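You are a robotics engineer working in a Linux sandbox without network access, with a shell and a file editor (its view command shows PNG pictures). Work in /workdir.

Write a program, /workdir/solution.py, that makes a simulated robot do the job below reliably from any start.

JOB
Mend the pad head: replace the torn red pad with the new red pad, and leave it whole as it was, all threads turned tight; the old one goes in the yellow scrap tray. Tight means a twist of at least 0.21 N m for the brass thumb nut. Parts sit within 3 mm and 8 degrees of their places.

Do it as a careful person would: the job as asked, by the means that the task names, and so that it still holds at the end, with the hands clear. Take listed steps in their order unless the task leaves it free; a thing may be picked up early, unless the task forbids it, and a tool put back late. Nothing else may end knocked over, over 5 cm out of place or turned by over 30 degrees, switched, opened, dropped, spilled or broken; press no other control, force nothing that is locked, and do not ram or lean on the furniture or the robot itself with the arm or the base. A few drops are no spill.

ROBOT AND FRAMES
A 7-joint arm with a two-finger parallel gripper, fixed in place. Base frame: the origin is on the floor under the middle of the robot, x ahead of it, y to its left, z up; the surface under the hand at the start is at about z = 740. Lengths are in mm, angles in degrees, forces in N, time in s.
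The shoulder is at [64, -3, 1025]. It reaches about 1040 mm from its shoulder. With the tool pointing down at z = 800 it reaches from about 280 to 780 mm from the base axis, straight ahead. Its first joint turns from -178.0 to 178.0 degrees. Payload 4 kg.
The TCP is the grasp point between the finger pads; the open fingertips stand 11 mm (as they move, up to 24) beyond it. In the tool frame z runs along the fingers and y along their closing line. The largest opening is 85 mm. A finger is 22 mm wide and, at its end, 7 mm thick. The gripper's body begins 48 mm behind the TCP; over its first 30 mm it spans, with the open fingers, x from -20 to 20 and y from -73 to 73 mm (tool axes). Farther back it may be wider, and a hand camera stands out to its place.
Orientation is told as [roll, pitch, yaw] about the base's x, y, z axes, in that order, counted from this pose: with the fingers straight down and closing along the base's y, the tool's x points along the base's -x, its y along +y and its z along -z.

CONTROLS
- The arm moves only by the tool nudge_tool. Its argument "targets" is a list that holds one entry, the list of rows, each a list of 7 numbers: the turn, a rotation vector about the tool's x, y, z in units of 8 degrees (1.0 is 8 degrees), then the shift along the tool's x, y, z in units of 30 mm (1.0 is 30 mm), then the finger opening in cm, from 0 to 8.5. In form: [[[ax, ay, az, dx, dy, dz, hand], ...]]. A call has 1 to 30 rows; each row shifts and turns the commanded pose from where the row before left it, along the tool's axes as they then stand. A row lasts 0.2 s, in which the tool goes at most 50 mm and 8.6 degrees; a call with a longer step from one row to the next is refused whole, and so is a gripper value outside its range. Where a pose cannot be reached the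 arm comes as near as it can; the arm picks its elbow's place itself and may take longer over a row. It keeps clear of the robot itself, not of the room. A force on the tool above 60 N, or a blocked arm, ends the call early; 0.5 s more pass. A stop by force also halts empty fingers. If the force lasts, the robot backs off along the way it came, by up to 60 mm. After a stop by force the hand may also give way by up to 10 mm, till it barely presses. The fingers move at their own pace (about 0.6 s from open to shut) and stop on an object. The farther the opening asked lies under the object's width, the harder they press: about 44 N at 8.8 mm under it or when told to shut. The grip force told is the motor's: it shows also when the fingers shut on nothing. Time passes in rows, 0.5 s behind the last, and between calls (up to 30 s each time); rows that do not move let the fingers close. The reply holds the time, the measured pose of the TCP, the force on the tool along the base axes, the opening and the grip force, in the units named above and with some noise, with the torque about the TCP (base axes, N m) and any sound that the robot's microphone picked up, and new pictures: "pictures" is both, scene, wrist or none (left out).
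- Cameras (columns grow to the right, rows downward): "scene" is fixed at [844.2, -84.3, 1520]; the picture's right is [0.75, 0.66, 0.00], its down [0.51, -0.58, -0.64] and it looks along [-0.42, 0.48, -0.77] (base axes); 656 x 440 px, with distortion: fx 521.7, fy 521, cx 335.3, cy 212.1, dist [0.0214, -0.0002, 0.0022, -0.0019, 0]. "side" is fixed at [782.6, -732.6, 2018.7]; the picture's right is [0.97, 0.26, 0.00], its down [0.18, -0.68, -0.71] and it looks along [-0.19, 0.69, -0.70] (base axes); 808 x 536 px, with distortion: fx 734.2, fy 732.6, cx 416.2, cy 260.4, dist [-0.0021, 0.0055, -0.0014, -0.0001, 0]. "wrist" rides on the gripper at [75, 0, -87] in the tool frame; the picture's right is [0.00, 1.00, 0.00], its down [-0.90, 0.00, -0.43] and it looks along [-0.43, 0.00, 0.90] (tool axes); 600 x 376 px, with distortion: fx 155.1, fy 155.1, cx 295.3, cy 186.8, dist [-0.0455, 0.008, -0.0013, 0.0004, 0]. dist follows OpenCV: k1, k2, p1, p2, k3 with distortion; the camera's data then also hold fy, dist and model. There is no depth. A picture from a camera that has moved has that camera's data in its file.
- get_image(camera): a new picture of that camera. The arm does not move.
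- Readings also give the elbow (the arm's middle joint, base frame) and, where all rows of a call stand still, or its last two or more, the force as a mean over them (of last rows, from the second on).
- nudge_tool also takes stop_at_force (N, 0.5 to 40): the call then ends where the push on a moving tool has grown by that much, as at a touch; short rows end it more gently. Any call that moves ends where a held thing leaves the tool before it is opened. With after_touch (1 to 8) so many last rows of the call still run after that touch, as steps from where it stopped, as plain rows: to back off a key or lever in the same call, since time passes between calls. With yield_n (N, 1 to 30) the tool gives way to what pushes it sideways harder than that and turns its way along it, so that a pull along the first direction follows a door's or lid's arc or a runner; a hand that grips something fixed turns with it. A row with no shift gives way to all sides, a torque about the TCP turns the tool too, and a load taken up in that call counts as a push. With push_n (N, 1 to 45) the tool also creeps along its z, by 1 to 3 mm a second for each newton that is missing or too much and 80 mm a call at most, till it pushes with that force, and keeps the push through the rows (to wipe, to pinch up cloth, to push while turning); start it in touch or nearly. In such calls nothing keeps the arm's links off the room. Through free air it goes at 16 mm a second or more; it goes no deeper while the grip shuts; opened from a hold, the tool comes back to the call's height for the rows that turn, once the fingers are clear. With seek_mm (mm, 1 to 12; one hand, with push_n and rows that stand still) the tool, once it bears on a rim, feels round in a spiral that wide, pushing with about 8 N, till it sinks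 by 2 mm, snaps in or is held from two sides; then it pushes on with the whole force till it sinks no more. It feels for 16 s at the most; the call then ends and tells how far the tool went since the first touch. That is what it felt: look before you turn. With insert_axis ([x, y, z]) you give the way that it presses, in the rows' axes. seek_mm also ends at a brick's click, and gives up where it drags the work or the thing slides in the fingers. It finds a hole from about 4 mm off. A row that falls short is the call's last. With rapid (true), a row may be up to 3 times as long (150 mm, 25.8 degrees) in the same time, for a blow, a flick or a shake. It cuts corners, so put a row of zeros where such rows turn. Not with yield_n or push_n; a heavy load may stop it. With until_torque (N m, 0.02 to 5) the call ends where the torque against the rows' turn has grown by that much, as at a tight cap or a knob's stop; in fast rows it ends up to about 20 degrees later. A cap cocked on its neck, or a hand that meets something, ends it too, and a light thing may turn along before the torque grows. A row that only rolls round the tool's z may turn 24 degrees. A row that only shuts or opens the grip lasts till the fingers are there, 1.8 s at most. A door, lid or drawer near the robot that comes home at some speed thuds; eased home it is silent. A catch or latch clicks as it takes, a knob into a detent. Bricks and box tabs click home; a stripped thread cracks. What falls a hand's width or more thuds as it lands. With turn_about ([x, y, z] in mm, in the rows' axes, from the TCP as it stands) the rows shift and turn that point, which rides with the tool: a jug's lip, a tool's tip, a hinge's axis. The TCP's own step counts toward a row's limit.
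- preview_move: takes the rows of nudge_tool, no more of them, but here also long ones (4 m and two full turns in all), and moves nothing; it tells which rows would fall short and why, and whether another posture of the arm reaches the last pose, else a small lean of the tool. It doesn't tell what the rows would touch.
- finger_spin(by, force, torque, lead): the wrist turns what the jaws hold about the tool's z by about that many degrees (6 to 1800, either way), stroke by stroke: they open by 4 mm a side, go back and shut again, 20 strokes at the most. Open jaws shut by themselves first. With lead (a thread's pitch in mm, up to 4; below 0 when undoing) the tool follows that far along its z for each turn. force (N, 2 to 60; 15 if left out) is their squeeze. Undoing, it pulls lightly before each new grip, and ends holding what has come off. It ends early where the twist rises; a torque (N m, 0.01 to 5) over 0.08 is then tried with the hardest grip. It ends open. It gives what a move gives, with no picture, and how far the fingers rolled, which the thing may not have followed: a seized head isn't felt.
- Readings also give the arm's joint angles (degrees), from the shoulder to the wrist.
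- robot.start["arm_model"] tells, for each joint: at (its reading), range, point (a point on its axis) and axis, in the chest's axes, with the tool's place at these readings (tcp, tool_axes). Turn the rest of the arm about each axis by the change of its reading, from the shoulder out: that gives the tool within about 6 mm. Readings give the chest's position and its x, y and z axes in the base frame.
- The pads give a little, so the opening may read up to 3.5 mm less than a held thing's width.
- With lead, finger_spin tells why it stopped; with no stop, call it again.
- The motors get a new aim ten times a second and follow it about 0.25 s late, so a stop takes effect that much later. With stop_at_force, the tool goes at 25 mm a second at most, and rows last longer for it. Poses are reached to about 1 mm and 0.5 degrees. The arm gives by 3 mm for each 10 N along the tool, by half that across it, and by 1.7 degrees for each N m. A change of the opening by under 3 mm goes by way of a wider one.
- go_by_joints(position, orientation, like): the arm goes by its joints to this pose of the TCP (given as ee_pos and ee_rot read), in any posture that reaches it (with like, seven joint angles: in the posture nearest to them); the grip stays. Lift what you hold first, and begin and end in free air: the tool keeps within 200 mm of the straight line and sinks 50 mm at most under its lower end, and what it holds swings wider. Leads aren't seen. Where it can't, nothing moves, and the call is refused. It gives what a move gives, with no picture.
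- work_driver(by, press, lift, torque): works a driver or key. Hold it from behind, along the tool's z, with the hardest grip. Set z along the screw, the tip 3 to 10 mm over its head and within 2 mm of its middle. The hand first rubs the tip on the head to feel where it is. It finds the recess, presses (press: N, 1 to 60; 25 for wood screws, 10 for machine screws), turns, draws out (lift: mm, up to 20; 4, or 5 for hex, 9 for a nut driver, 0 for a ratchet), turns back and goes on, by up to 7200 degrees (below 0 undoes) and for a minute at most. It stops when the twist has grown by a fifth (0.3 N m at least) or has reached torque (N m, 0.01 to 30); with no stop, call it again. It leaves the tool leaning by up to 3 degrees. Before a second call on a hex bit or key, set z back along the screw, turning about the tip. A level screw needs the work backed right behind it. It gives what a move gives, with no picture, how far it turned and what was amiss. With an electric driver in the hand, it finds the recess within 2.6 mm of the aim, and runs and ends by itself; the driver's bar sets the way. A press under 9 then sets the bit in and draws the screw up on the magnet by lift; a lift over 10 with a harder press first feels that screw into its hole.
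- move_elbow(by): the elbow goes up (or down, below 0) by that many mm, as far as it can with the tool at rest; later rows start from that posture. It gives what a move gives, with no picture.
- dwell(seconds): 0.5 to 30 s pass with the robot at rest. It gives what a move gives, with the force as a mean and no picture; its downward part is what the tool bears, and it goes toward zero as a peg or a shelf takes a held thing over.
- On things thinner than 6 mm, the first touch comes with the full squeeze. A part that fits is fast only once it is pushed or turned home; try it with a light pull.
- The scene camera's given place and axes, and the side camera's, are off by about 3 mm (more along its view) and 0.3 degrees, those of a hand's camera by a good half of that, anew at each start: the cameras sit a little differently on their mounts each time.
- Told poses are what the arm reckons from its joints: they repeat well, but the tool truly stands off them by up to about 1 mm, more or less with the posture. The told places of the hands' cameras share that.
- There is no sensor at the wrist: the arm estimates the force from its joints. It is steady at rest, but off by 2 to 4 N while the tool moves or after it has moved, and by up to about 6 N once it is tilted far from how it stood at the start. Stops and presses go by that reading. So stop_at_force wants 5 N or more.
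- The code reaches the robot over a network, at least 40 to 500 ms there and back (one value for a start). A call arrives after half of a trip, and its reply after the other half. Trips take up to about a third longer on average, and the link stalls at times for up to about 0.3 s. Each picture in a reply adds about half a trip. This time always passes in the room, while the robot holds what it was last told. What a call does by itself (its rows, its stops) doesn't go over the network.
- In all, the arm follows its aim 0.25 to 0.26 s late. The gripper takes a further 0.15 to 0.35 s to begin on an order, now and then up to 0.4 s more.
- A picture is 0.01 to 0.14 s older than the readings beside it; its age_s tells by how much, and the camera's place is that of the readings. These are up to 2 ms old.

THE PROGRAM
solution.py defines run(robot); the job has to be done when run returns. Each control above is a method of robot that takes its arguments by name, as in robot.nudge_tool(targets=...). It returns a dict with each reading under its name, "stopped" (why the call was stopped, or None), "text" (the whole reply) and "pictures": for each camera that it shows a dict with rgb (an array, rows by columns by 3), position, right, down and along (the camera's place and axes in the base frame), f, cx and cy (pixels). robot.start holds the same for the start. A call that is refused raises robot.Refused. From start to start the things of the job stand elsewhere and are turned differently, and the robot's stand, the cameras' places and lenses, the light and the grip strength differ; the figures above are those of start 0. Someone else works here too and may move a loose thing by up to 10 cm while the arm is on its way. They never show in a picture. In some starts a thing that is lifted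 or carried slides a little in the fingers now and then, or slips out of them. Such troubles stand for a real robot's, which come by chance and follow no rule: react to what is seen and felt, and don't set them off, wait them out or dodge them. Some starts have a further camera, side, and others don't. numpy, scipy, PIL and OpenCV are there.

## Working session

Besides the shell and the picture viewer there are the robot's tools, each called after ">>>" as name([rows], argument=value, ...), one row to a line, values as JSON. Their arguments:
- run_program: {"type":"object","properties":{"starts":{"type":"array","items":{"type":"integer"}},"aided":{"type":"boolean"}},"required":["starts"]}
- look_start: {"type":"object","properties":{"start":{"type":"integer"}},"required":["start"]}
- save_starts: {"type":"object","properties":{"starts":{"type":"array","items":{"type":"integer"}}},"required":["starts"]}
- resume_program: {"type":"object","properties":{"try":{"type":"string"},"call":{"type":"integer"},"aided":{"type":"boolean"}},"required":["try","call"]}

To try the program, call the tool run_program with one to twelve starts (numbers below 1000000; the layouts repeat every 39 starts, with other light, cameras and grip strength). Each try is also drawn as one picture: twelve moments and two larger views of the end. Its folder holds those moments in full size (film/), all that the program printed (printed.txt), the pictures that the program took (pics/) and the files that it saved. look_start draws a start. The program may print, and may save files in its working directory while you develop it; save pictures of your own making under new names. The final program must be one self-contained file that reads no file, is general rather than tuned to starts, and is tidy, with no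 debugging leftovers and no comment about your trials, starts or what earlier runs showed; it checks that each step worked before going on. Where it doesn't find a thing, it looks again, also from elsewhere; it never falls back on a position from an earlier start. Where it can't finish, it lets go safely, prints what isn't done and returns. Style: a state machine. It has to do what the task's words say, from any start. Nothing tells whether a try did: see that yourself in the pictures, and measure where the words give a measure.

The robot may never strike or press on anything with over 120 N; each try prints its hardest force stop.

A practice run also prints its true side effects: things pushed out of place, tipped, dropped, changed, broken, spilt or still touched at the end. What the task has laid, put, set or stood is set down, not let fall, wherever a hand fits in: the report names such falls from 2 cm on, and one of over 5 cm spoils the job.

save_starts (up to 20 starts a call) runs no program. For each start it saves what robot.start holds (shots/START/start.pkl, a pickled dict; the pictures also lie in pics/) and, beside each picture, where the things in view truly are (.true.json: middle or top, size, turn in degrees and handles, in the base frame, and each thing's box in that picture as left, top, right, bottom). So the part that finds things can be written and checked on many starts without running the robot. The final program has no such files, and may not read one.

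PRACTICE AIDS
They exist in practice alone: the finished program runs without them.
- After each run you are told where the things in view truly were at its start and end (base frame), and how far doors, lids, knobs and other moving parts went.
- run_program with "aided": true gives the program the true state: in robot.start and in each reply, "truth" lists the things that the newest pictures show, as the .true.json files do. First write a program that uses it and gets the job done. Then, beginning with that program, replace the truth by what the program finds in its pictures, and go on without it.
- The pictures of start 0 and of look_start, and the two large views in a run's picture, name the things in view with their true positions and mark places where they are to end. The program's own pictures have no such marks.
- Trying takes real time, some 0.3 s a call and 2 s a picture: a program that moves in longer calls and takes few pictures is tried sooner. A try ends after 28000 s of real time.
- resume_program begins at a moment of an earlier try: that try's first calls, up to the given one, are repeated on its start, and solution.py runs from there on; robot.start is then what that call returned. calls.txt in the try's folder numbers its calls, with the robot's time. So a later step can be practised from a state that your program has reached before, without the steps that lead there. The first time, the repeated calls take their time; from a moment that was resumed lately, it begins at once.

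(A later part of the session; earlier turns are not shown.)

```bash
cd /workdir && cat src/c_vision.py
```

```text
# ---------------------------------------------------------------- seeing

def is_green(rgb):
    red, green, blue = np.moveaxis(rgb, -1, 0)
    return (green > 1.13 * red) & (green > 1.05 * blue) & (green > 22)


def white_balance(rgb):
    """Gains that give the table top the same green in every camera."""
    rgb = rgb.astype(np.float32)
    table = rgb[is_green(rgb) & (rgb[..., 1] > 30)]
    return np.array([49, 71, 50]) / np.median(table, axis=0) if len(table) > 500 else np.ones(3)


def colour_classes(raw, gains):
    raw = cv2.GaussianBlur(raw, (0, 0), 0.6)
    rgb = raw * gains
    red, green, blue = np.moveaxis(np.where(raw.max(-1, keepdims=True) > 250, raw, rgb), -1, 0)
    glare = raw[..., 0] > 245
    return np.select(
        [is_green(rgb),
         (red > 1.7 * green) & (red > 1.7 * blue) & (red > 35),
         (blue < np.where(glare, 0.82, 0.62) * np.minimum(red, green)) & (red > 40),
         (red < 0.66 * blue) & (blue > 45),
         rgb.max(-1) < 62,
         blue > 0.79 * red],
        [GREEN, RED, YELLOW, BLUE, UNSEEN, PALE], OTHER).astype(np.uint8)


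def sample(image, pixels):
    """The image's values at pixels of any array shape; zero outside of it."""
    flat = np.clip(pixels.reshape(-1, 2), -9, 9999).astype(np.float32)
    grid = np.resize(flat, (len(flat) // 1024 + 1, 1024, 2))
    values = cv2.remap(image, grid, None, cv2.INTER_LINEAR)
    return values.ravel()[:len(flat)].reshape(pixels.shape[:-1])


class View:
    """One picture, freed of distortion, with its camera and the colour class of each pixel."""

    def __init__(self, picture, gains):
        self.focal = np.array([picture["f"], picture.get("fy", picture["f"])])
        self.centre = np.array([picture["cx"], picture["cy"]]) - 0.5
        matrix = np.vstack([np.column_stack([np.diag(self.focal), self.centre]), (0, 0, 1)])
        raw = np.asarray(picture["rgb"], np.float32)
        maps = cv2.initUndistortRectifyMap(matrix, np.array(picture.get("dist", [0.0] * 5)), None,
                                           matrix, raw.shape[1::-1], cv2.CV_32FC1)
        raw = cv2.remap(raw, *maps, cv2.INTER_CUBIC)
        self.rgb = (raw * gains).astype(np.float32)
        self.classes = colour_classes(raw, gains)
        self.hidden = np.zeros(self.classes.shape, np.uint8)
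        self.camera = np.eye(4)
        self.camera[:3] = np.column_stack([picture[k] for k in ("right", "down", "along", "position")])

    def corrected(self, correction):
        view = copy.copy(self)
        view.camera = self.camera @ correction
        return view

    def project(self, points):
        local = (points - self.camera[:3, 3]) @ self.camera[:3, :3]
        return self.centre + self.focal * local[..., :2] / np.maximum(local[..., 2:], 5.0)

    def paint(self, image, points, value):
        hull = cv2.convexHull(np.round(self.project(points) * 8).astype(np.int32))
        cv2.fillConvexPoly(image, hull, value, shift=3)

    def hide(self, points):
        self.paint(self.hidden, points, 1)
        self.paint(self.classes, points, UNSEEN)

    def shows(self, points):
        """The share of the points that lie in the picture and not behind the robot."""
        return float(sample(np.float32(self.classes != UNSEEN), self.project(points)).mean())


def dimmest(views, points):
    """How bright the darkest part of a face is, over all views that show its points."""
    values = np.concatenate([sample(view.rgb[..., 0] * (view.hidden == 0), view.project(points)) for view in views])
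    return np.percentile(np.r_[values[values > 0], 0], 10)


class Finder:
    """Rates poses of a shape by the colours that it would cover, and searches for the best.

    Pixels that the known other things account for neither count for a pose nor against it.
    """

    COMPASS = np.array([np.cos(np.radians(np.arange(7, 360, 22.5))),
                        np.sin(np.radians(np.arange(7, 360, 22.5)))])
    RINGS, SHARES, HALO = np.array([0.35, 0.68, 0.92]), np.array([0.28, 0.38, 0.34]), 1.12

    def __init__(self, shape, views, others, table):
        self.shape, self.views, self.table = shape, views, table
        self.size = np.ptp(np.vstack(shape.bodies)[:, 0])
        self.random = np.random.default_rng(0)
        self.evidence = []
        for view in views:
            expected = np.full_like(view.classes, UNSEEN)
            drawn = [(place(thing.pose, patch.points), patch.colour)
                     for thing in others for patch in thing.shape.patches]
            for points, colour in sorted(drawn, key=lambda item: item[0][:, 2].max()):
                view.paint(expected, points, colour)
            self.evidence.append([self._weigh(view, expected, patch) for patch in shape.patches])

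    @staticmethod
    def _weigh(view, expected, patch):
        def vacant(*colours):
            return cv2.dilate(np.uint8(np.isin(expected, colours)), np.ones((3, 3), np.uint8)) == 0

        own = (view.classes == patch.colour) & vacant(patch.colour)
        wrong = ~np.isin(view.classes, (patch.colour, UNSEEN, *patch.also))
        if patch.shiny:
            own |= (view.rgb[..., :2].min(-1) > 180) & (view.classes != UNSEEN) & vacant(YELLOW, PALE, RED)
        return cv2.GaussianBlur(np.float32(np.select([own, wrong], [1, -1])), (0, 0), 0.8)

    def rate(self, poses):
        """About 1 where the shape fills an area of its colours, 0 or less where it doesn't."""
        total = np.zeros(len(poses))
        for view, maps in zip(self.views, self.evidence):
            for patch, evidence in zip(self.shape.patches, maps):
                points = place(poses, patch.points)
                extremes = (view.project(points) @ self.COMPASS).argmax(1)
                middle = points.mean(1, keepdims=True)
                first = np.take_along_axis(points, extremes[..., None], 1) - middle
                second = np.roll(first, -1, axis=1)
                areas = np.linalg.norm(np.cross(first, second), axis=-1) + 1e-6
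                rim = np.stack([first + (second - first) * share for share in (0.12, 0.5, 0.88)])
                inside = sum(share * sample(evidence, view.project(middle + ring * rim))
                             for ring, share in zip(self.RINGS, self.SHARES))
                beyond = np.maximum(sample(evidence, view.project(middle + self.HALO * rim)), 0)
                total += patch.weight * ((inside - 0.6 * beyond).mean(0) * areas).sum(1) / areas.sum(1)
        return total / (len(self.views) * sum(patch.weight for patch in self.shape.patches))

    def quality(self, pose):
        """The rating of a pose, counted over those views that can show it."""
        points = place(pose, np.vstack([ring * patch.points + (1 - ring) * patch.points.mean(0)
                                        for patch in self.shape.patches for ring in self.RINGS]))
        shown = sum(view.shows(points) for view in self.views)
        return float(self.rate(pose[None])[0]) * len(self.views) / max(shown, 0.4 * len(self.views))

    def _possible(self, poses):
        lowest = place(poses, np.vstack(self.shape.bodies))[..., 2].min(1)
        return poses[(lowest > self.table - 7) & (poses[:, 2, 2] >= np.cos(np.radians(self.shape.steepest)))]

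    def polish(self, poses, tumbled=False):
        """Improves on the given poses by ever smaller random steps."""
        pivot = frame(*np.vstack(self.shape.bodies).mean(0))
        shift = 5 + self.size / 15
        spread = np.array([shift, shift, 4, 9, 9, 12] if tumbled else [shift, shift, 0, 0, 0, 12])
        for shrink in 0.78 ** np.arange(12):
            steps = self.random.normal(size=(200, 6)) * spread * shrink * self.random.random((200, 1))
            parents = poses[self.random.integers(len(poses), size=200)]
            children = parents @ pivot @ motion(2 * steps) @ inverse(pivot)
            poses = np.concatenate([poses, self._possible(children)])
            poses = poses[np.argsort(-self.rate(poses))[:10]]
        return poses[0]

    def search(self, spots, tumbled=False, yaws=(-180, 180)):
        """The best pose over the given spots (x, y): upright on the table, or lying anyhow."""
        key = self.shape.patches[0].points.mean(0)
        heights = np.arange(8, 90, 14) if tumbled else key[2:]
        anchors = np.vstack([np.column_stack([spots, np.full(len(spots), self.table + height)])
                             for height in heights])
        votes = sum(sample(maps[0], view.project(anchors)) for view, maps in zip(self.views, self.evidence))
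        odds = np.maximum(votes, 1e-3) ** 2
        anchors = self.random.choice(anchors, 5000, p=odds / odds.sum())
        poses = motion(np.outer(self.random.uniform(*yaws, len(anchors)), [0, 0, 0, 0, 0, 1]))
        if tumbled:
            leans = self.random.choice([4, 25, 90], (len(poses), 6))
            poses = poses @ motion(self.random.normal(size=(len(poses), 6)) * leans * [0, 0, 0, 1, 1, 0])
        poses[:, :3, 3] = anchors - poses[:, :3, :3] @ key
        poses = self._possible(poses)
        poses = poses[np.argsort(-self.rate(poses))]
        found = []
        while len(poses) and len(found) < 4:
            near = np.linalg.norm(poses[:, :3, 3] - poses[0, :3, 3], axis=1) < 30 + self.size / 8
            found.append(self.polish(poses[near][:10], tumbled))
            poses = poses[~near]
        return found[int(self.rate(np.array(found)).argmax())]


def outline_points(view, shape, pose):
    """For each outline, its visible points in the shape's frame and their normals in the picture."""
    eye_height = (inverse(pose) @ view.camera)[2, 3]
    facing = [outline for outline in shape.outlines if outline.side * (eye_height - outline.points[0, 2]) >= 0]
    lying = shape.profile if abs(pose[2, 2]) < 0.77 else ()
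    for outline in lying or facing or shape.outlines:
        if outline.mix is None:
            continue
        world = place(pose, outline.points)
        covered = view.hidden.copy()
        for other in lying or facing:
            solid = other is not outline and np.ptp(other.points[:, 2]) > 0
            if solid and (lying or place(pose, other.points)[:, 2].mean() > world[:, 2].mean()):
                view.paint(covered, place(pose, other.points), 1)
        covered[[0, -1]] = covered[:, [0, -1]] = 1
        clear = np.float32(cv2.dilate(covered, np.ones((5, 5), np.uint8)) == 0)
        pixels = view.project(world)
        ring = cv2.convexHull(np.float32(pixels), returnPoints=False)[:, 0]
        ring = np.r_[ring, ring[0]]
        sides = np.diff(pixels[ring], axis=0)
        lengths = np.linalg.norm(sides, axis=1) + 1e-9
        marks = np.r_[0, np.cumsum(lengths)]
        stations = np.linspace(0, marks[-1], int(np.clip(marks[-1] / 2, 12, 160)), endpoint=False)
        side = np.searchsorted(marks, stations, side="right") - 1
        points = np.column_stack([np.interp(stations, marks, axis) for axis in outline.points[ring].T])
        normals = sides[side, ::-1] * (1, -1) / lengths[side, None]
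        keep = sample(clear, view.project(place(pose, points))) > 0.99
        yield outline, points[keep], normals[keep]


def match_edges(view, shape, pose, span):
    """Pairs outline points with the best edge within `span` pixels across the outline.

    Gives the points, their normals, the edges' pixels and whether each edge is distinct.
    """
    offsets = np.arange(-span - 1.5, span + 1.51, 0.5)
    matches = []
    for outline, points, normals in outline_points(view, shape, pose):
        pixels = view.project(place(pose, points))
        image = view.rgb @ np.float32(outline.mix)
        across = pixels[:, None] + offsets[:, None] * normals[:, None]
        profile = sum(sample(image, across + k * normals[:, None, ::-1] * (1, -1)) for k in (-1, 0, 1)) / 3
        drop = profile[:, :-4] - profile[:, 4:]
        drop = np.where(profile[:, :-4] > outline.sheer, np.abs(drop), drop)
        crest = drop[:, 1:-1] >= np.maximum(drop[:, :-2], drop[:, 2:])
        best = (crest * drop[:, 1:-1] * np.exp(-0.5 * (offsets[3:-3] / span) ** 2)).argmax(1) + 1
        before, peak, after = (drop[np.arange(len(drop)), best + k] for k in (-1, 0, 1))
        fine = np.clip(0.25 * (after - before) / np.maximum(2 * peak - before - after, 1e-3), -0.5, 0.5)
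        edges = pixels + (offsets[best + 2] + fine)[:, None] * normals
        matches.append((points, normals, edges, (peak > 9) & (peak >= np.maximum(before, after))))
    return [np.concatenate(column) for column in zip(*matches)]


def faces_lengthwise(view, pose, points, normals):
    """Which outline points tell more about a shift along the shape than about one across it."""
    pixels = view.project(place(pose, points))
    along, across = (np.abs(((view.project(place(pose, points + axis)) - pixels) * normals).sum(1))
                     for axis in np.eye(3)[:2])
    return along > across


def fit_edges(shape, views, pose, freedom, camera_freedom=(0,) * 6, spans=(6, 4, 2.5, 1.5)):
    """Moves a pose, within about `freedom` (shifts and turns), till its outlines lie on edges.

    Gives the pose, its support and the cameras' correction. The support is the share of the outline
    that found an edge, taken of the sides or of the ends, whichever is less.
    """
    scale = np.r_[freedom, camera_freedom, 0.2]
    free = scale > 0
    state = np.zeros(free.sum())

    def unpack(values):
        full = np.zeros(len(scale))
        full[free] = values * scale[free]
        return pose @ motion(full[:6]), motion(full[6:12]), full[12]

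    def misses(values):
        moved, correction, swell = unpack(values)
        return np.concatenate([
            (((view.corrected(correction).project(place(moved, points)) - edges) * normals).sum(1) + swell)[distinct]
            for view, (points, normals, edges, distinct) in zip(views, matches)])

    for span in spans:
        matches = [match_edges(view.corrected(unpack(state)[1]), shape, unpack(state)[0], span)
                   for view in views]
        for tolerance in (span / 2, span / 4):
            weights = 1.5 / np.sqrt(1 + (misses(state) / tolerance) ** 2)
            state = least_squares(lambda values: np.r_[weights * misses(values), values], state,
                                  method="lm", max_nfev=60).x
    hits = np.abs(misses(state)) < 1
    distinct = np.concatenate([match[3] for match in matches])
    ends = np.concatenate([faces_lengthwise(view, pose, *match[:2]) for view, match in zip(views, matches)])
    support = min(hits[group[distinct]].sum() / max(group.sum(), 10) for group in (ends, ~ends))
    return unpack(state)[0], float(support), unpack(state)[1]
```

```bash
cd /workdir && cat src/d_arm.py src/e_bench.py
```

```text
# ---------------------------------------------------------------- the robot

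class Setback(Exception):
    """A step didn't work; it may be tried again."""


class OutOfReach(Setback):
    """The arm came only as near to a pose as it could."""


class Arm:
    """Turns poses of the hand into rows for nudge_tool, and keeps the newest readings."""

    ROLL_LIMIT, BEND_LIMIT = 158.0, 112.0
    TOOL_SIGNS = np.array([-1, 1, -1, -1, 1, -1])

    def __init__(self, robot):
        self.robot = robot
        self.read(robot.start)
        self.aim, self.opening = self.pose, min(self.width, 85.0)
        self.load, self.hold = None, None
        model = robot.start["arm_model"]
        joints = np.array(model["point"])
        self.shoulder = robot.start["chest position"] + np.r_[joints[0, :2], joints[1, 2]]
        self.links = np.linalg.norm(joints[[3, 5]] - joints[[1, 3]], axis=1)
        self.hand_length = np.linalg.norm(joints[5] - model["tcp"])

    def read(self, reply):
        roll, pitch, yaw = reply["ee_rot"]
        self.pose = frame(*reply["ee_pos"], yaw, pitch, roll)
        self.reply, self.width = reply, reply["width"]

    def wrist(self, pose):
        return pose[:3, 3] + self.hand_length * pose[:3, 2]

    def swing(self, pose):
        return bearing(self.wrist(pose) - self.shoulder)

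    def wrist_angles(self, pose):
        """With the elbow up: how far the hand is bent off the forearm, how far of that toward the robot,
        and its roll."""
        outward = self.wrist(pose) - self.shoulder
        span, (upper, lower) = np.linalg.norm(outward), self.links
        corner = np.arccos(np.clip((span ** 2 + lower ** 2 - upper ** 2) / (2 * span * lower), -1, 1))
        dip = np.degrees(corner - np.arcsin(outward[2] / span))
        forearm, _, upward = frame(yaw=bearing(outward), pitch=dip)[:3, :3].T @ pose[:3, :3]
        bend, inward = np.degrees(np.arccos(np.clip([-forearm[2], upward[2]], -1, 1)))
        return bend, 90 - inward, wrap(180 - bearing(forearm))

    def roll_at(self, pose):
        """What the last joint reads at a pose; near its ends, on its present side."""
        roll, reading = self.wrist_angles(pose)[2], self.reply["joint angles"][6]
        return roll if abs(roll - reading) < 305 else reading + wrap(roll - reading)

    def reaches(self, pose):
        """Whether the arm gets there with its wrist bent the usual way; a straight wrist may flip over."""
        outward = self.wrist(pose) - self.shoulder
        bend, inward, _ = self.wrist_angles(pose)
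        return (np.linalg.norm(outward[:2]) > 250 and np.linalg.norm(outward) < self.links.sum() - 12
                and inward > 12 and bend < self.BEND_LIMIT and abs(self.roll_at(pose)) < self.ROLL_LIMIT)

    def line(self, start, end, stride):
        """Poses along a straight way; the hand turns the way round that its last joint allows."""
        turn = self.roll_at(end) - self.roll_at(start) + wrap(self.swing(end) - self.swing(start))
        turn += wrap(yaw_of(end) - yaw_of(start) - turn)
        first, last = (step_between(np.eye(4), pose @ frame(yaw=-yaw_of(pose))) for pose in (start, end))
        count = int(max(distance(start, end) / stride,
                        np.hypot(turn, np.linalg.norm(last[3:] - first[3:])) / 7)) + 1
        return [motion(first + share * (last - first)) @ frame(yaw=yaw_of(start) + share * turn)
                for share in np.arange(1, count + 1) / count]

    def follow(self, poses, **options):
        """Goes through the poses, a row for each. Tells whether a touch ended the way."""
        for index in range(0, len(poses), 30):
            start, batch = self.aim, poses[index:index + 30]
            steps = [step_between(a, b) * self.TOOL_SIGNS for a, b in zip([start] + batch, batch)]
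            rows = [np.r_[step[3:] / 8, step[:3] / 30, self.opening / 10].round(6).tolist() for step in steps]
            self.read(self.robot.nudge_tool(targets=[rows], **options))
            stop, text = self.reply["stopped"], self.reply["text"]
            short = "out of reach" in text
            if stop and "row's line" in text:
                way = batch[-1][:3, 3] - start[:3, 3]
                self.aim = shifted(start, way * (way @ (self.pose - start)[:3, 3]) / max(way @ way, 1e-6))
            else:
                self.aim = self.pose if stop or short else batch[-1]
            if self.load:
                self.load.pose = self.pose @ self.hold
                if self.reply["grip_force"] < 3:
                    lost, self.load = self.load, None
                    raise Setback(f"the {lost.name} slipped out of the fingers")
            if short:
                raise OutOfReach("a place is out of the arm's reach")
            if stop and not {"stop_at_force", "seek_mm"} & set(options):
                raise Setback(f"the arm stopped short: {stop}")
            if stop:
                return True
        return False

    def move(self, goal, stride=30.0):
        self.follow(self.line(self.aim, goal, stride) + [goal])

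    def feel(self, goal, force=8.0, stride=4.5):
        """Moves straight to the goal unless something is met first; tells whether it was."""
        return self.follow(self.line(self.aim, goal, stride), stop_at_force=force)

    def trim(self):
        """Makes the next move take up most of what the hand stands off its aim; tells if that is little."""
        miss = step_between(self.aim, self.pose)
        self.aim = self.aim @ motion(0.7 * miss)
        return np.abs(miss[:3]).max() < 0.35 and np.abs(miss[3:]).max() < 0.25

    def settle(self, goal, rounds=2):
        for _ in range(rounds):
            self.move(goal)
            if self.trim():
                break

    def set_fingers(self, opening):
        self.opening = min(opening, 85.0)
        self.follow([self.aim] * 2)

    def stroke(self, opening, turn, rise=0.0):
        """Sets the fingers, then rolls the hand about its own axis while it rises."""
        self.opening = opening
        count = int(abs(turn) / 23.9) + 1
        self.follow([self.aim @ frame(z=rise * share, yaw=turn * share)
                     for share in np.r_[0:count + 1, count] / count])


class Eyes:
    """Takes pictures and masks the robot in them."""

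    def __init__(self, arm):
        self.arm = arm
        self.gains = {name: white_balance(picture["rgb"])
                      for name, picture in arm.robot.start["pictures"].items()}
        self.correction = np.eye(4)

    def middle(self, height):
        """The place at that height which the scene camera looks at."""
        position, along = (np.array(self.arm.robot.start["pictures"]["scene"][k]) for k in ("position", "along"))
        return position + along * (height - position[2]) / along[2]

    def wrist(self, hide_load=True):
        arm = self.arm
        arm.follow([arm.aim], pictures="wrist")
        view = View(arm.reply["pictures"]["wrist"], self.gains["wrist"]).corrected(self.correction)
        return self._masked(view, hand_blocks(arm.width)[:7], hide_load)

    def fixed(self):
        arm, views = self.arm, []
        joints = [arm.shoulder, np.array(arm.reply["elbow"]), arm.wrist(arm.pose)]
        girth = block(90, 90, -45, 45)
        for name in sorted(set(self.gains) - {"wrist"}):
            view = View(arm.robot.get_image(camera=name)["pictures"][name], self.gains[name])
            for first, second in zip(joints, joints[1:]):
                view.hide(np.vstack([first + girth, second + girth]))
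            views.append(self._masked(view, hand_blocks(arm.width), True))
        return views

    def _masked(self, view, blocks, hide_load):
        for body in blocks:
            view.hide(place(self.arm.pose, body))
        if hide_load and self.arm.load:
            view.hide(place(self.arm.load.pose, self.arm.load.skin))
        return view


# ---------------------------------------------------------------- planning on the bench

@dataclass
class Grasp:
    """The hand's pose in a part's frame, and how wide the fingers stand on their way there."""
    grip: Grip
    offset: np.ndarray
    opening: float


def grasp_offset(grip, spin=0.0, pitch=0.0, along=0.0, lean=0.0):
    """The hand's pose in a part's frame; a pitched hand goes no deeper with its fingers' corners."""
    slope = np.sin(np.radians(pitch))
    height = grip.tips[0] + 11 * abs(slope) if abs(pitch) <= 90 else grip.tips[1] - 11 * abs(slope)
    base = frame(along, 0, grip.width / 2, spin, roll=90) if grip.sideways else frame(along, yaw=spin)
    return base @ frame(x=-6 * slope, z=height, pitch=pitch, roll=lean) @ frame(z=finger_reach(grip.width))


class Bench:
    """What stands where on the table, and the grasps, ways and places that this leaves free."""

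    CELL, EXTENT = 4.0, 1100.0
    LOOSE_HEIGHT, HEADROOM, STEEPEST_HAND = 41.0, 11.0, 53.0

    def __init__(self, arm):
        self.arm = arm
        self.table = TABLE_GUESS
        self.things = []
        self.head = None
        self.random = np.random.default_rng(0)
        self.corner = arm.shoulder[:2] - self.EXTENT
        self.room = np.zeros((int(2 * self.EXTENT / self.CELL),) * 2, np.float32)

    def add(self, name, shape, pose):
        self.things.append(Thing(name, shape, pose))
        return self.things[-1]

    def others(self, thing=None):
        return [other for other in self.things if other not in (thing, self.arm.load)]

    def finder(self, shape, views, thing=None):
        return Finder(shape, views, self.others(thing), self.table)

    def lies_flat(self, pose):
        return tilt_of(pose) < 6 and abs(pose[2, 3] - self.table) < 2.5

    def set_table(self, height):
        for thing in self.things:
            thing.pose = thing.seat = raised(thing.pose, height - self.table)
        self.table = height

    def cells(self, points):
        return (points[..., :2] - self.corner) / self.CELL

    def map_free_room(self, views):
        """Notes for each place on the table how far the bare green reaches round it."""
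        x, y = np.meshgrid(*(low + self.CELL * np.arange(len(self.room)) for low in self.corner))
        points = np.stack([x, y, np.full_like(x, self.table)], -1)
        bare = np.uint8(np.any([sample(np.float32(view.classes == GREEN), view.project(points)) > 0.9
                                for view in views], axis=0))
        self.room = cv2.distanceTransform(cv2.medianBlur(bare, 3), cv2.DIST_L2, 5) * self.CELL

    def table_spots(self, centre, radius):
        """A grid of places round a centre that lie on the table and within the arm's reach."""
        spots = spots_round(centre, radius)
        hull = cv2.convexHull(cv2.findNonZero(np.uint8(self.room > 8)))
        table = cv2.fillConvexPoly(np.zeros_like(self.room), hull, 1) * (self.relief() < 100)
        near = np.linalg.norm(spots - self.arm.shoulder[:2], axis=1) < self.arm.links.sum() + 180
        return spots[near & (sample(table, self.cells(spots)) > 0.5)]

    def gap(self, points, ignoring=None):
        return min((thing.gap_to(points) for thing in self.others(ignoring)), default=np.inf)

    def hand_gap(self, pose, opening, ignoring=None):
        """The room between the hand and the things; none where it would come near the table."""
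        skin = hand_skin(round(opening))
        points = place(pose, skin)
        heights = points[:, 2] - self.table - 0.07 * np.maximum(skin[:, 2], 0)
        return self.gap(points, ignoring) if heights.min() > 0.5 else -np.inf

    def workable(self, pose, openings, ignoring=None):
        """The least room that the hand has at a pose and over it; none if it can't get there."""
        above = pose @ frame(z=35)
        if tilt_of(pose) > self.STEEPEST_HAND or not all(map(self.arm.reaches, (pose, above, raised(above, 25)))):
            return -np.inf
        return min([self.hand_gap(pose, opening, ignoring) for opening in openings]
                   + [self.hand_gap(above, max(openings), ignoring)])

    def relief(self):
        """For each place on the table, the height of what stands on it or close by."""
        tops = np.zeros_like(self.room)
        bodies = [place(thing.pose, body) for thing in self.others() for body in thing.shape.bodies]
        for body in sorted(bodies, key=lambda body: body[:, 2].max()):
            hull = cv2.convexHull(np.int32(self.cells(body).round()))
            cv2.fillConvexPoly(tops, hull, float(body[:, 2].max() - self.table))
        return cv2.dilate(tops, cv2.getStructuringElement(cv2.MORPH_ELLIPSE, (5, 5)))

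    def route(self, goal):
        """Poses along a way to the goal, straight or bowed, that stays low but clear of all things,
        of loose ones wherever they are, and keeps a load over the bare table where it can."""
        arm, relief = self.arm, self.relief()
        load = place(arm.hold, arm.load.skin) if arm.load else np.empty((0, 3))
        skin = np.vstack([hand_skin(round(arm.opening)), load])
        stride = 20 if arm.load else 30
        length = distance(arm.aim, goal) + 1
        aside = frame(yaw=bearing((goal - arm.aim)[:3, 3]))[:3, 1]
        options = []
        for bow in (0, 35, -35, 70, -70, 110, -110):
            poses = np.array([arm.aim] + arm.line(arm.aim, goal, stride * length / (length + 2 * abs(bow))))
            poses[:, :3, 3] += np.outer(bow * np.sin(np.linspace(0, np.pi, len(poses))), aside)
            points = place(poses, skin)
            tops = sample(relief, self.cells(points))
            tops = np.where(tops > self.LOOSE_HEIGHT + 5, tops + self.HEADROOM, self.LOOSE_HEIGHT)
            lifts = np.maximum(self.table + tops + self.HEADROOM - points[..., 2], 0).max(1)
            poses[:, 2, 3] = maximum_filter1d(poses[:, 2, 3] + lifts, 3)
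            corners = [arm.aim, poses[0], *poses, poses[-1], goal, goal]
            steps = np.diff(np.array(corners)[:, :3, 3], axis=0)
            cost = np.linalg.norm(steps * (1, 1, 3), axis=1).sum()
            cost += 500 * sum(not arm.reaches(pose) for pose in poses)
            if arm.load:
                under = self.cells(place(poses, load))
                cost += 60 * ((sample(relief, under) > 0) | (sample(self.room, under) < 15)).any(1).sum()
            options.append((cost, corners))
        corners = min(options, key=lambda option: option[0])[1]
        return [pose for start, end in zip(corners, corners[1:]) for pose in arm.line(start, end, 1.3 * stride)]

    def viewpoint(self, target, height, along, across, yaw=0):
        """A pose to look from, drawn toward the robot till it is clear and within reach."""
        pose = frame(*target[:2], self.table + height, yaw_of(self.head.pose) + yaw) @ frame(along, across)
        for _ in range(40):
            if self.arm.reaches(raised(pose, 15)) and self.hand_gap(pose, self.arm.opening) > 12:
                break
            outward = (pose[:3, 3] - self.arm.shoulder) * (1, 1, 0)
            radius = np.linalg.norm(outward)
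            pose = shifted(pose, outward / radius * (-10 if radius > 420 else 10) + (0, 0, 3))
        return pose

    def best_grasp(self, part, misses=0):
        """The most upright and central grasp that leaves the hand room.

        With each miss the choice varies more, and a tighter place is tried if there is no other.
        """
        options = []
        for rank, grip in enumerate(part.shape.grips):
            for spin, pitch, along, lean in itertools.product(grip.spins, grip.pitches, grip.alongs, grip.leans):
                offset = grasp_offset(grip, spin, pitch, along, lean)
                pose = part.pose @ offset
                if tilt_of(pose) < self.STEEPEST_HAND:
                    cost = (0.7 * abs(pitch) + 0.01 * pitch ** 2 + 0.012 * tilt_of(pose) ** 2 + 0.6 * abs(along)
                            + abs(self.arm.roll_at(pose) - self.arm.roll_at(self.head.pose)) / 60
                            + 6 * abs(lean) + 25 * rank + 250 * grip.sideways + 6 * misses * self.random.random())
                    options += [(cost - spare, Grasp(grip, offset, grip.width + spare)) for spare in grip.spares]
        best, least = None, np.inf
        for cost, grasp in sorted(options, key=lambda option: option[0]):
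            if cost >= least:
                break
            pose, skin = part.pose @ grasp.offset, hand_skin(round(grasp.opening))
            room = min(self.workable(pose, (grasp.grip.width, grasp.opening), part),
                       part.gap_to(place(pose, skin[skin[:, 2] > 45])))
            cost += 7 * max(5 - room, 0) if room > 0 else 1000 - 100 * room
            if room > -misses and cost < least:
                best, least = grasp, cost
        if best is None:
            raise Setback(f"the hand finds no room to take the {part.name}")
        return best

    def bare_places(self, part, attitude, facing):
        """Poses for a part, tilted as in `attitude`, on the bare table; the nearest come first."""
        near = (part.pose if part.spot is None else part.spot)[:2, 3]
        booked = [thing for thing in self.others(part) if thing.spot is not None]
        centres = place(self.head.pose, np.pad(spots_round(np.zeros(2), 400, 10), ((0, 0), (0, 1))))[:, :2]
        options = []
        for turn in range(-135, 181, 45):
            pose = frame(z=self.table - place(attitude, part.skin)[:, 2].min(), yaw=facing + turn) @ attitude
            room = sample(self.room, self.cells(centres[:, None] + place(pose, part.skin)[:, :2])).min(1)
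            costs = (np.linalg.norm(centres - near, axis=1) + 6 * np.maximum(34 - room, 0)
                     + 40 * (turn != 0) + 20 * (turn % 90 != 0))
            options += [(cost, pose, centre) for cost, centre in zip(costs[room > 14], centres[room > 14])]
        options.sort(key=lambda option: option[0])
        for _, pose, centre in options[:600] + options[600::13]:
            pose = shifted(pose, (*centre, 0))
            skin = place(pose, part.skin)
            if all(thing.gap_to(skin, thing.spot) > 28 for thing in booked) and self.gap(skin, part) > 26:
                yield pose

    def find_spot(self, part, hold):
        """Where a part, held so, can be put by as upright as may be, and be taken up again to right it further.

        A part that is held very much aslant may be set on its edge, from where it rights itself.
        """
        grip, hand = part.shape.grips[0], inverse(hold)
        opening = (self.arm.width if self.arm.load else grip.width) + 18
        facing = yaw_of(self.head.pose) + (yaw_of(hold) if part.is_round else 0)
        sideways = abs(hand[2, 1]) > 0.7
        if sideways:
            spin = 90 * round(bearing(hand[:3, 2]) / 90)
        else:
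            spin = bearing(hand[:3, 1]) + (90 if hand[2, 0] > 0 else -90)
        rests = () if sideways and not part.is_round else part.shape.rests[1:]
        last_resorts = [(rest, rest) for rest in rests] or [(0, 41), (0, 53), (0, 65), (0, 90)]
        for rest, tilt in [(0, 0), (0, 10), (0, 20)] + last_resorts:
            attitude = frame(yaw=spin, pitch=-tilt) @ frame(yaw=-spin)
            if tilt_of(attitude @ hand) > self.STEEPEST_HAND:
                continue
            regrasps = ([grasp_offset(grip, spin, rest - 42), grasp_offset(grip, spin + 180, 50 - rest)]
                        if rest else [grasp_offset(grip), grasp_offset(grip, 180)])
            for pose in self.bare_places(part, attitude, facing):
                resting = pose if rest else levelled(pose, self.table)
                if (self.workable(raised(pose @ hand, 3), (opening,), part) > 6
                        and any(self.workable(resting @ offset, (grip.width + 18,), part) > 6 for offset in regrasps)):
                    return pose
        raise Setback(f"there is no free place for the {part.name}")

    def find_tray_place(self, tray, part, hold):
        """Where to set a part down in the tray; the hand leans outward if it must, to reach."""
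        outward = frame(yaw=bearing(tray.pose[:3, 3] - self.arm.shoulder))
        facing = yaw_of(self.head.pose) + yaw_of(hold)
        options = itertools.product((0, -14, 14, -28, 28), (0, -13, 13), range(-165, 180, 15), range(0, 41, 5))
        for x, y, turn, lean in sorted(options, key=lambda o: np.hypot(o[0], o[1]) + abs(o[2]) / 8 + 4 * o[3]):
            pose = outward @ frame(pitch=-lean) @ inverse(outward) @ frame(yaw=facing + turn)
            pose[:3, 3] = place(tray.pose, [(x, y, TRAY_FLOOR - place(pose, part.skin)[:, 2].min())])[0]
            if (tray.gap_to(place(pose, part.skin)) > 8
                    and self.workable(pose @ inverse(hold), (self.arm.width + 14,)) > 5):
                return pose
        raise Setback("the hand can't get into the tray")
```

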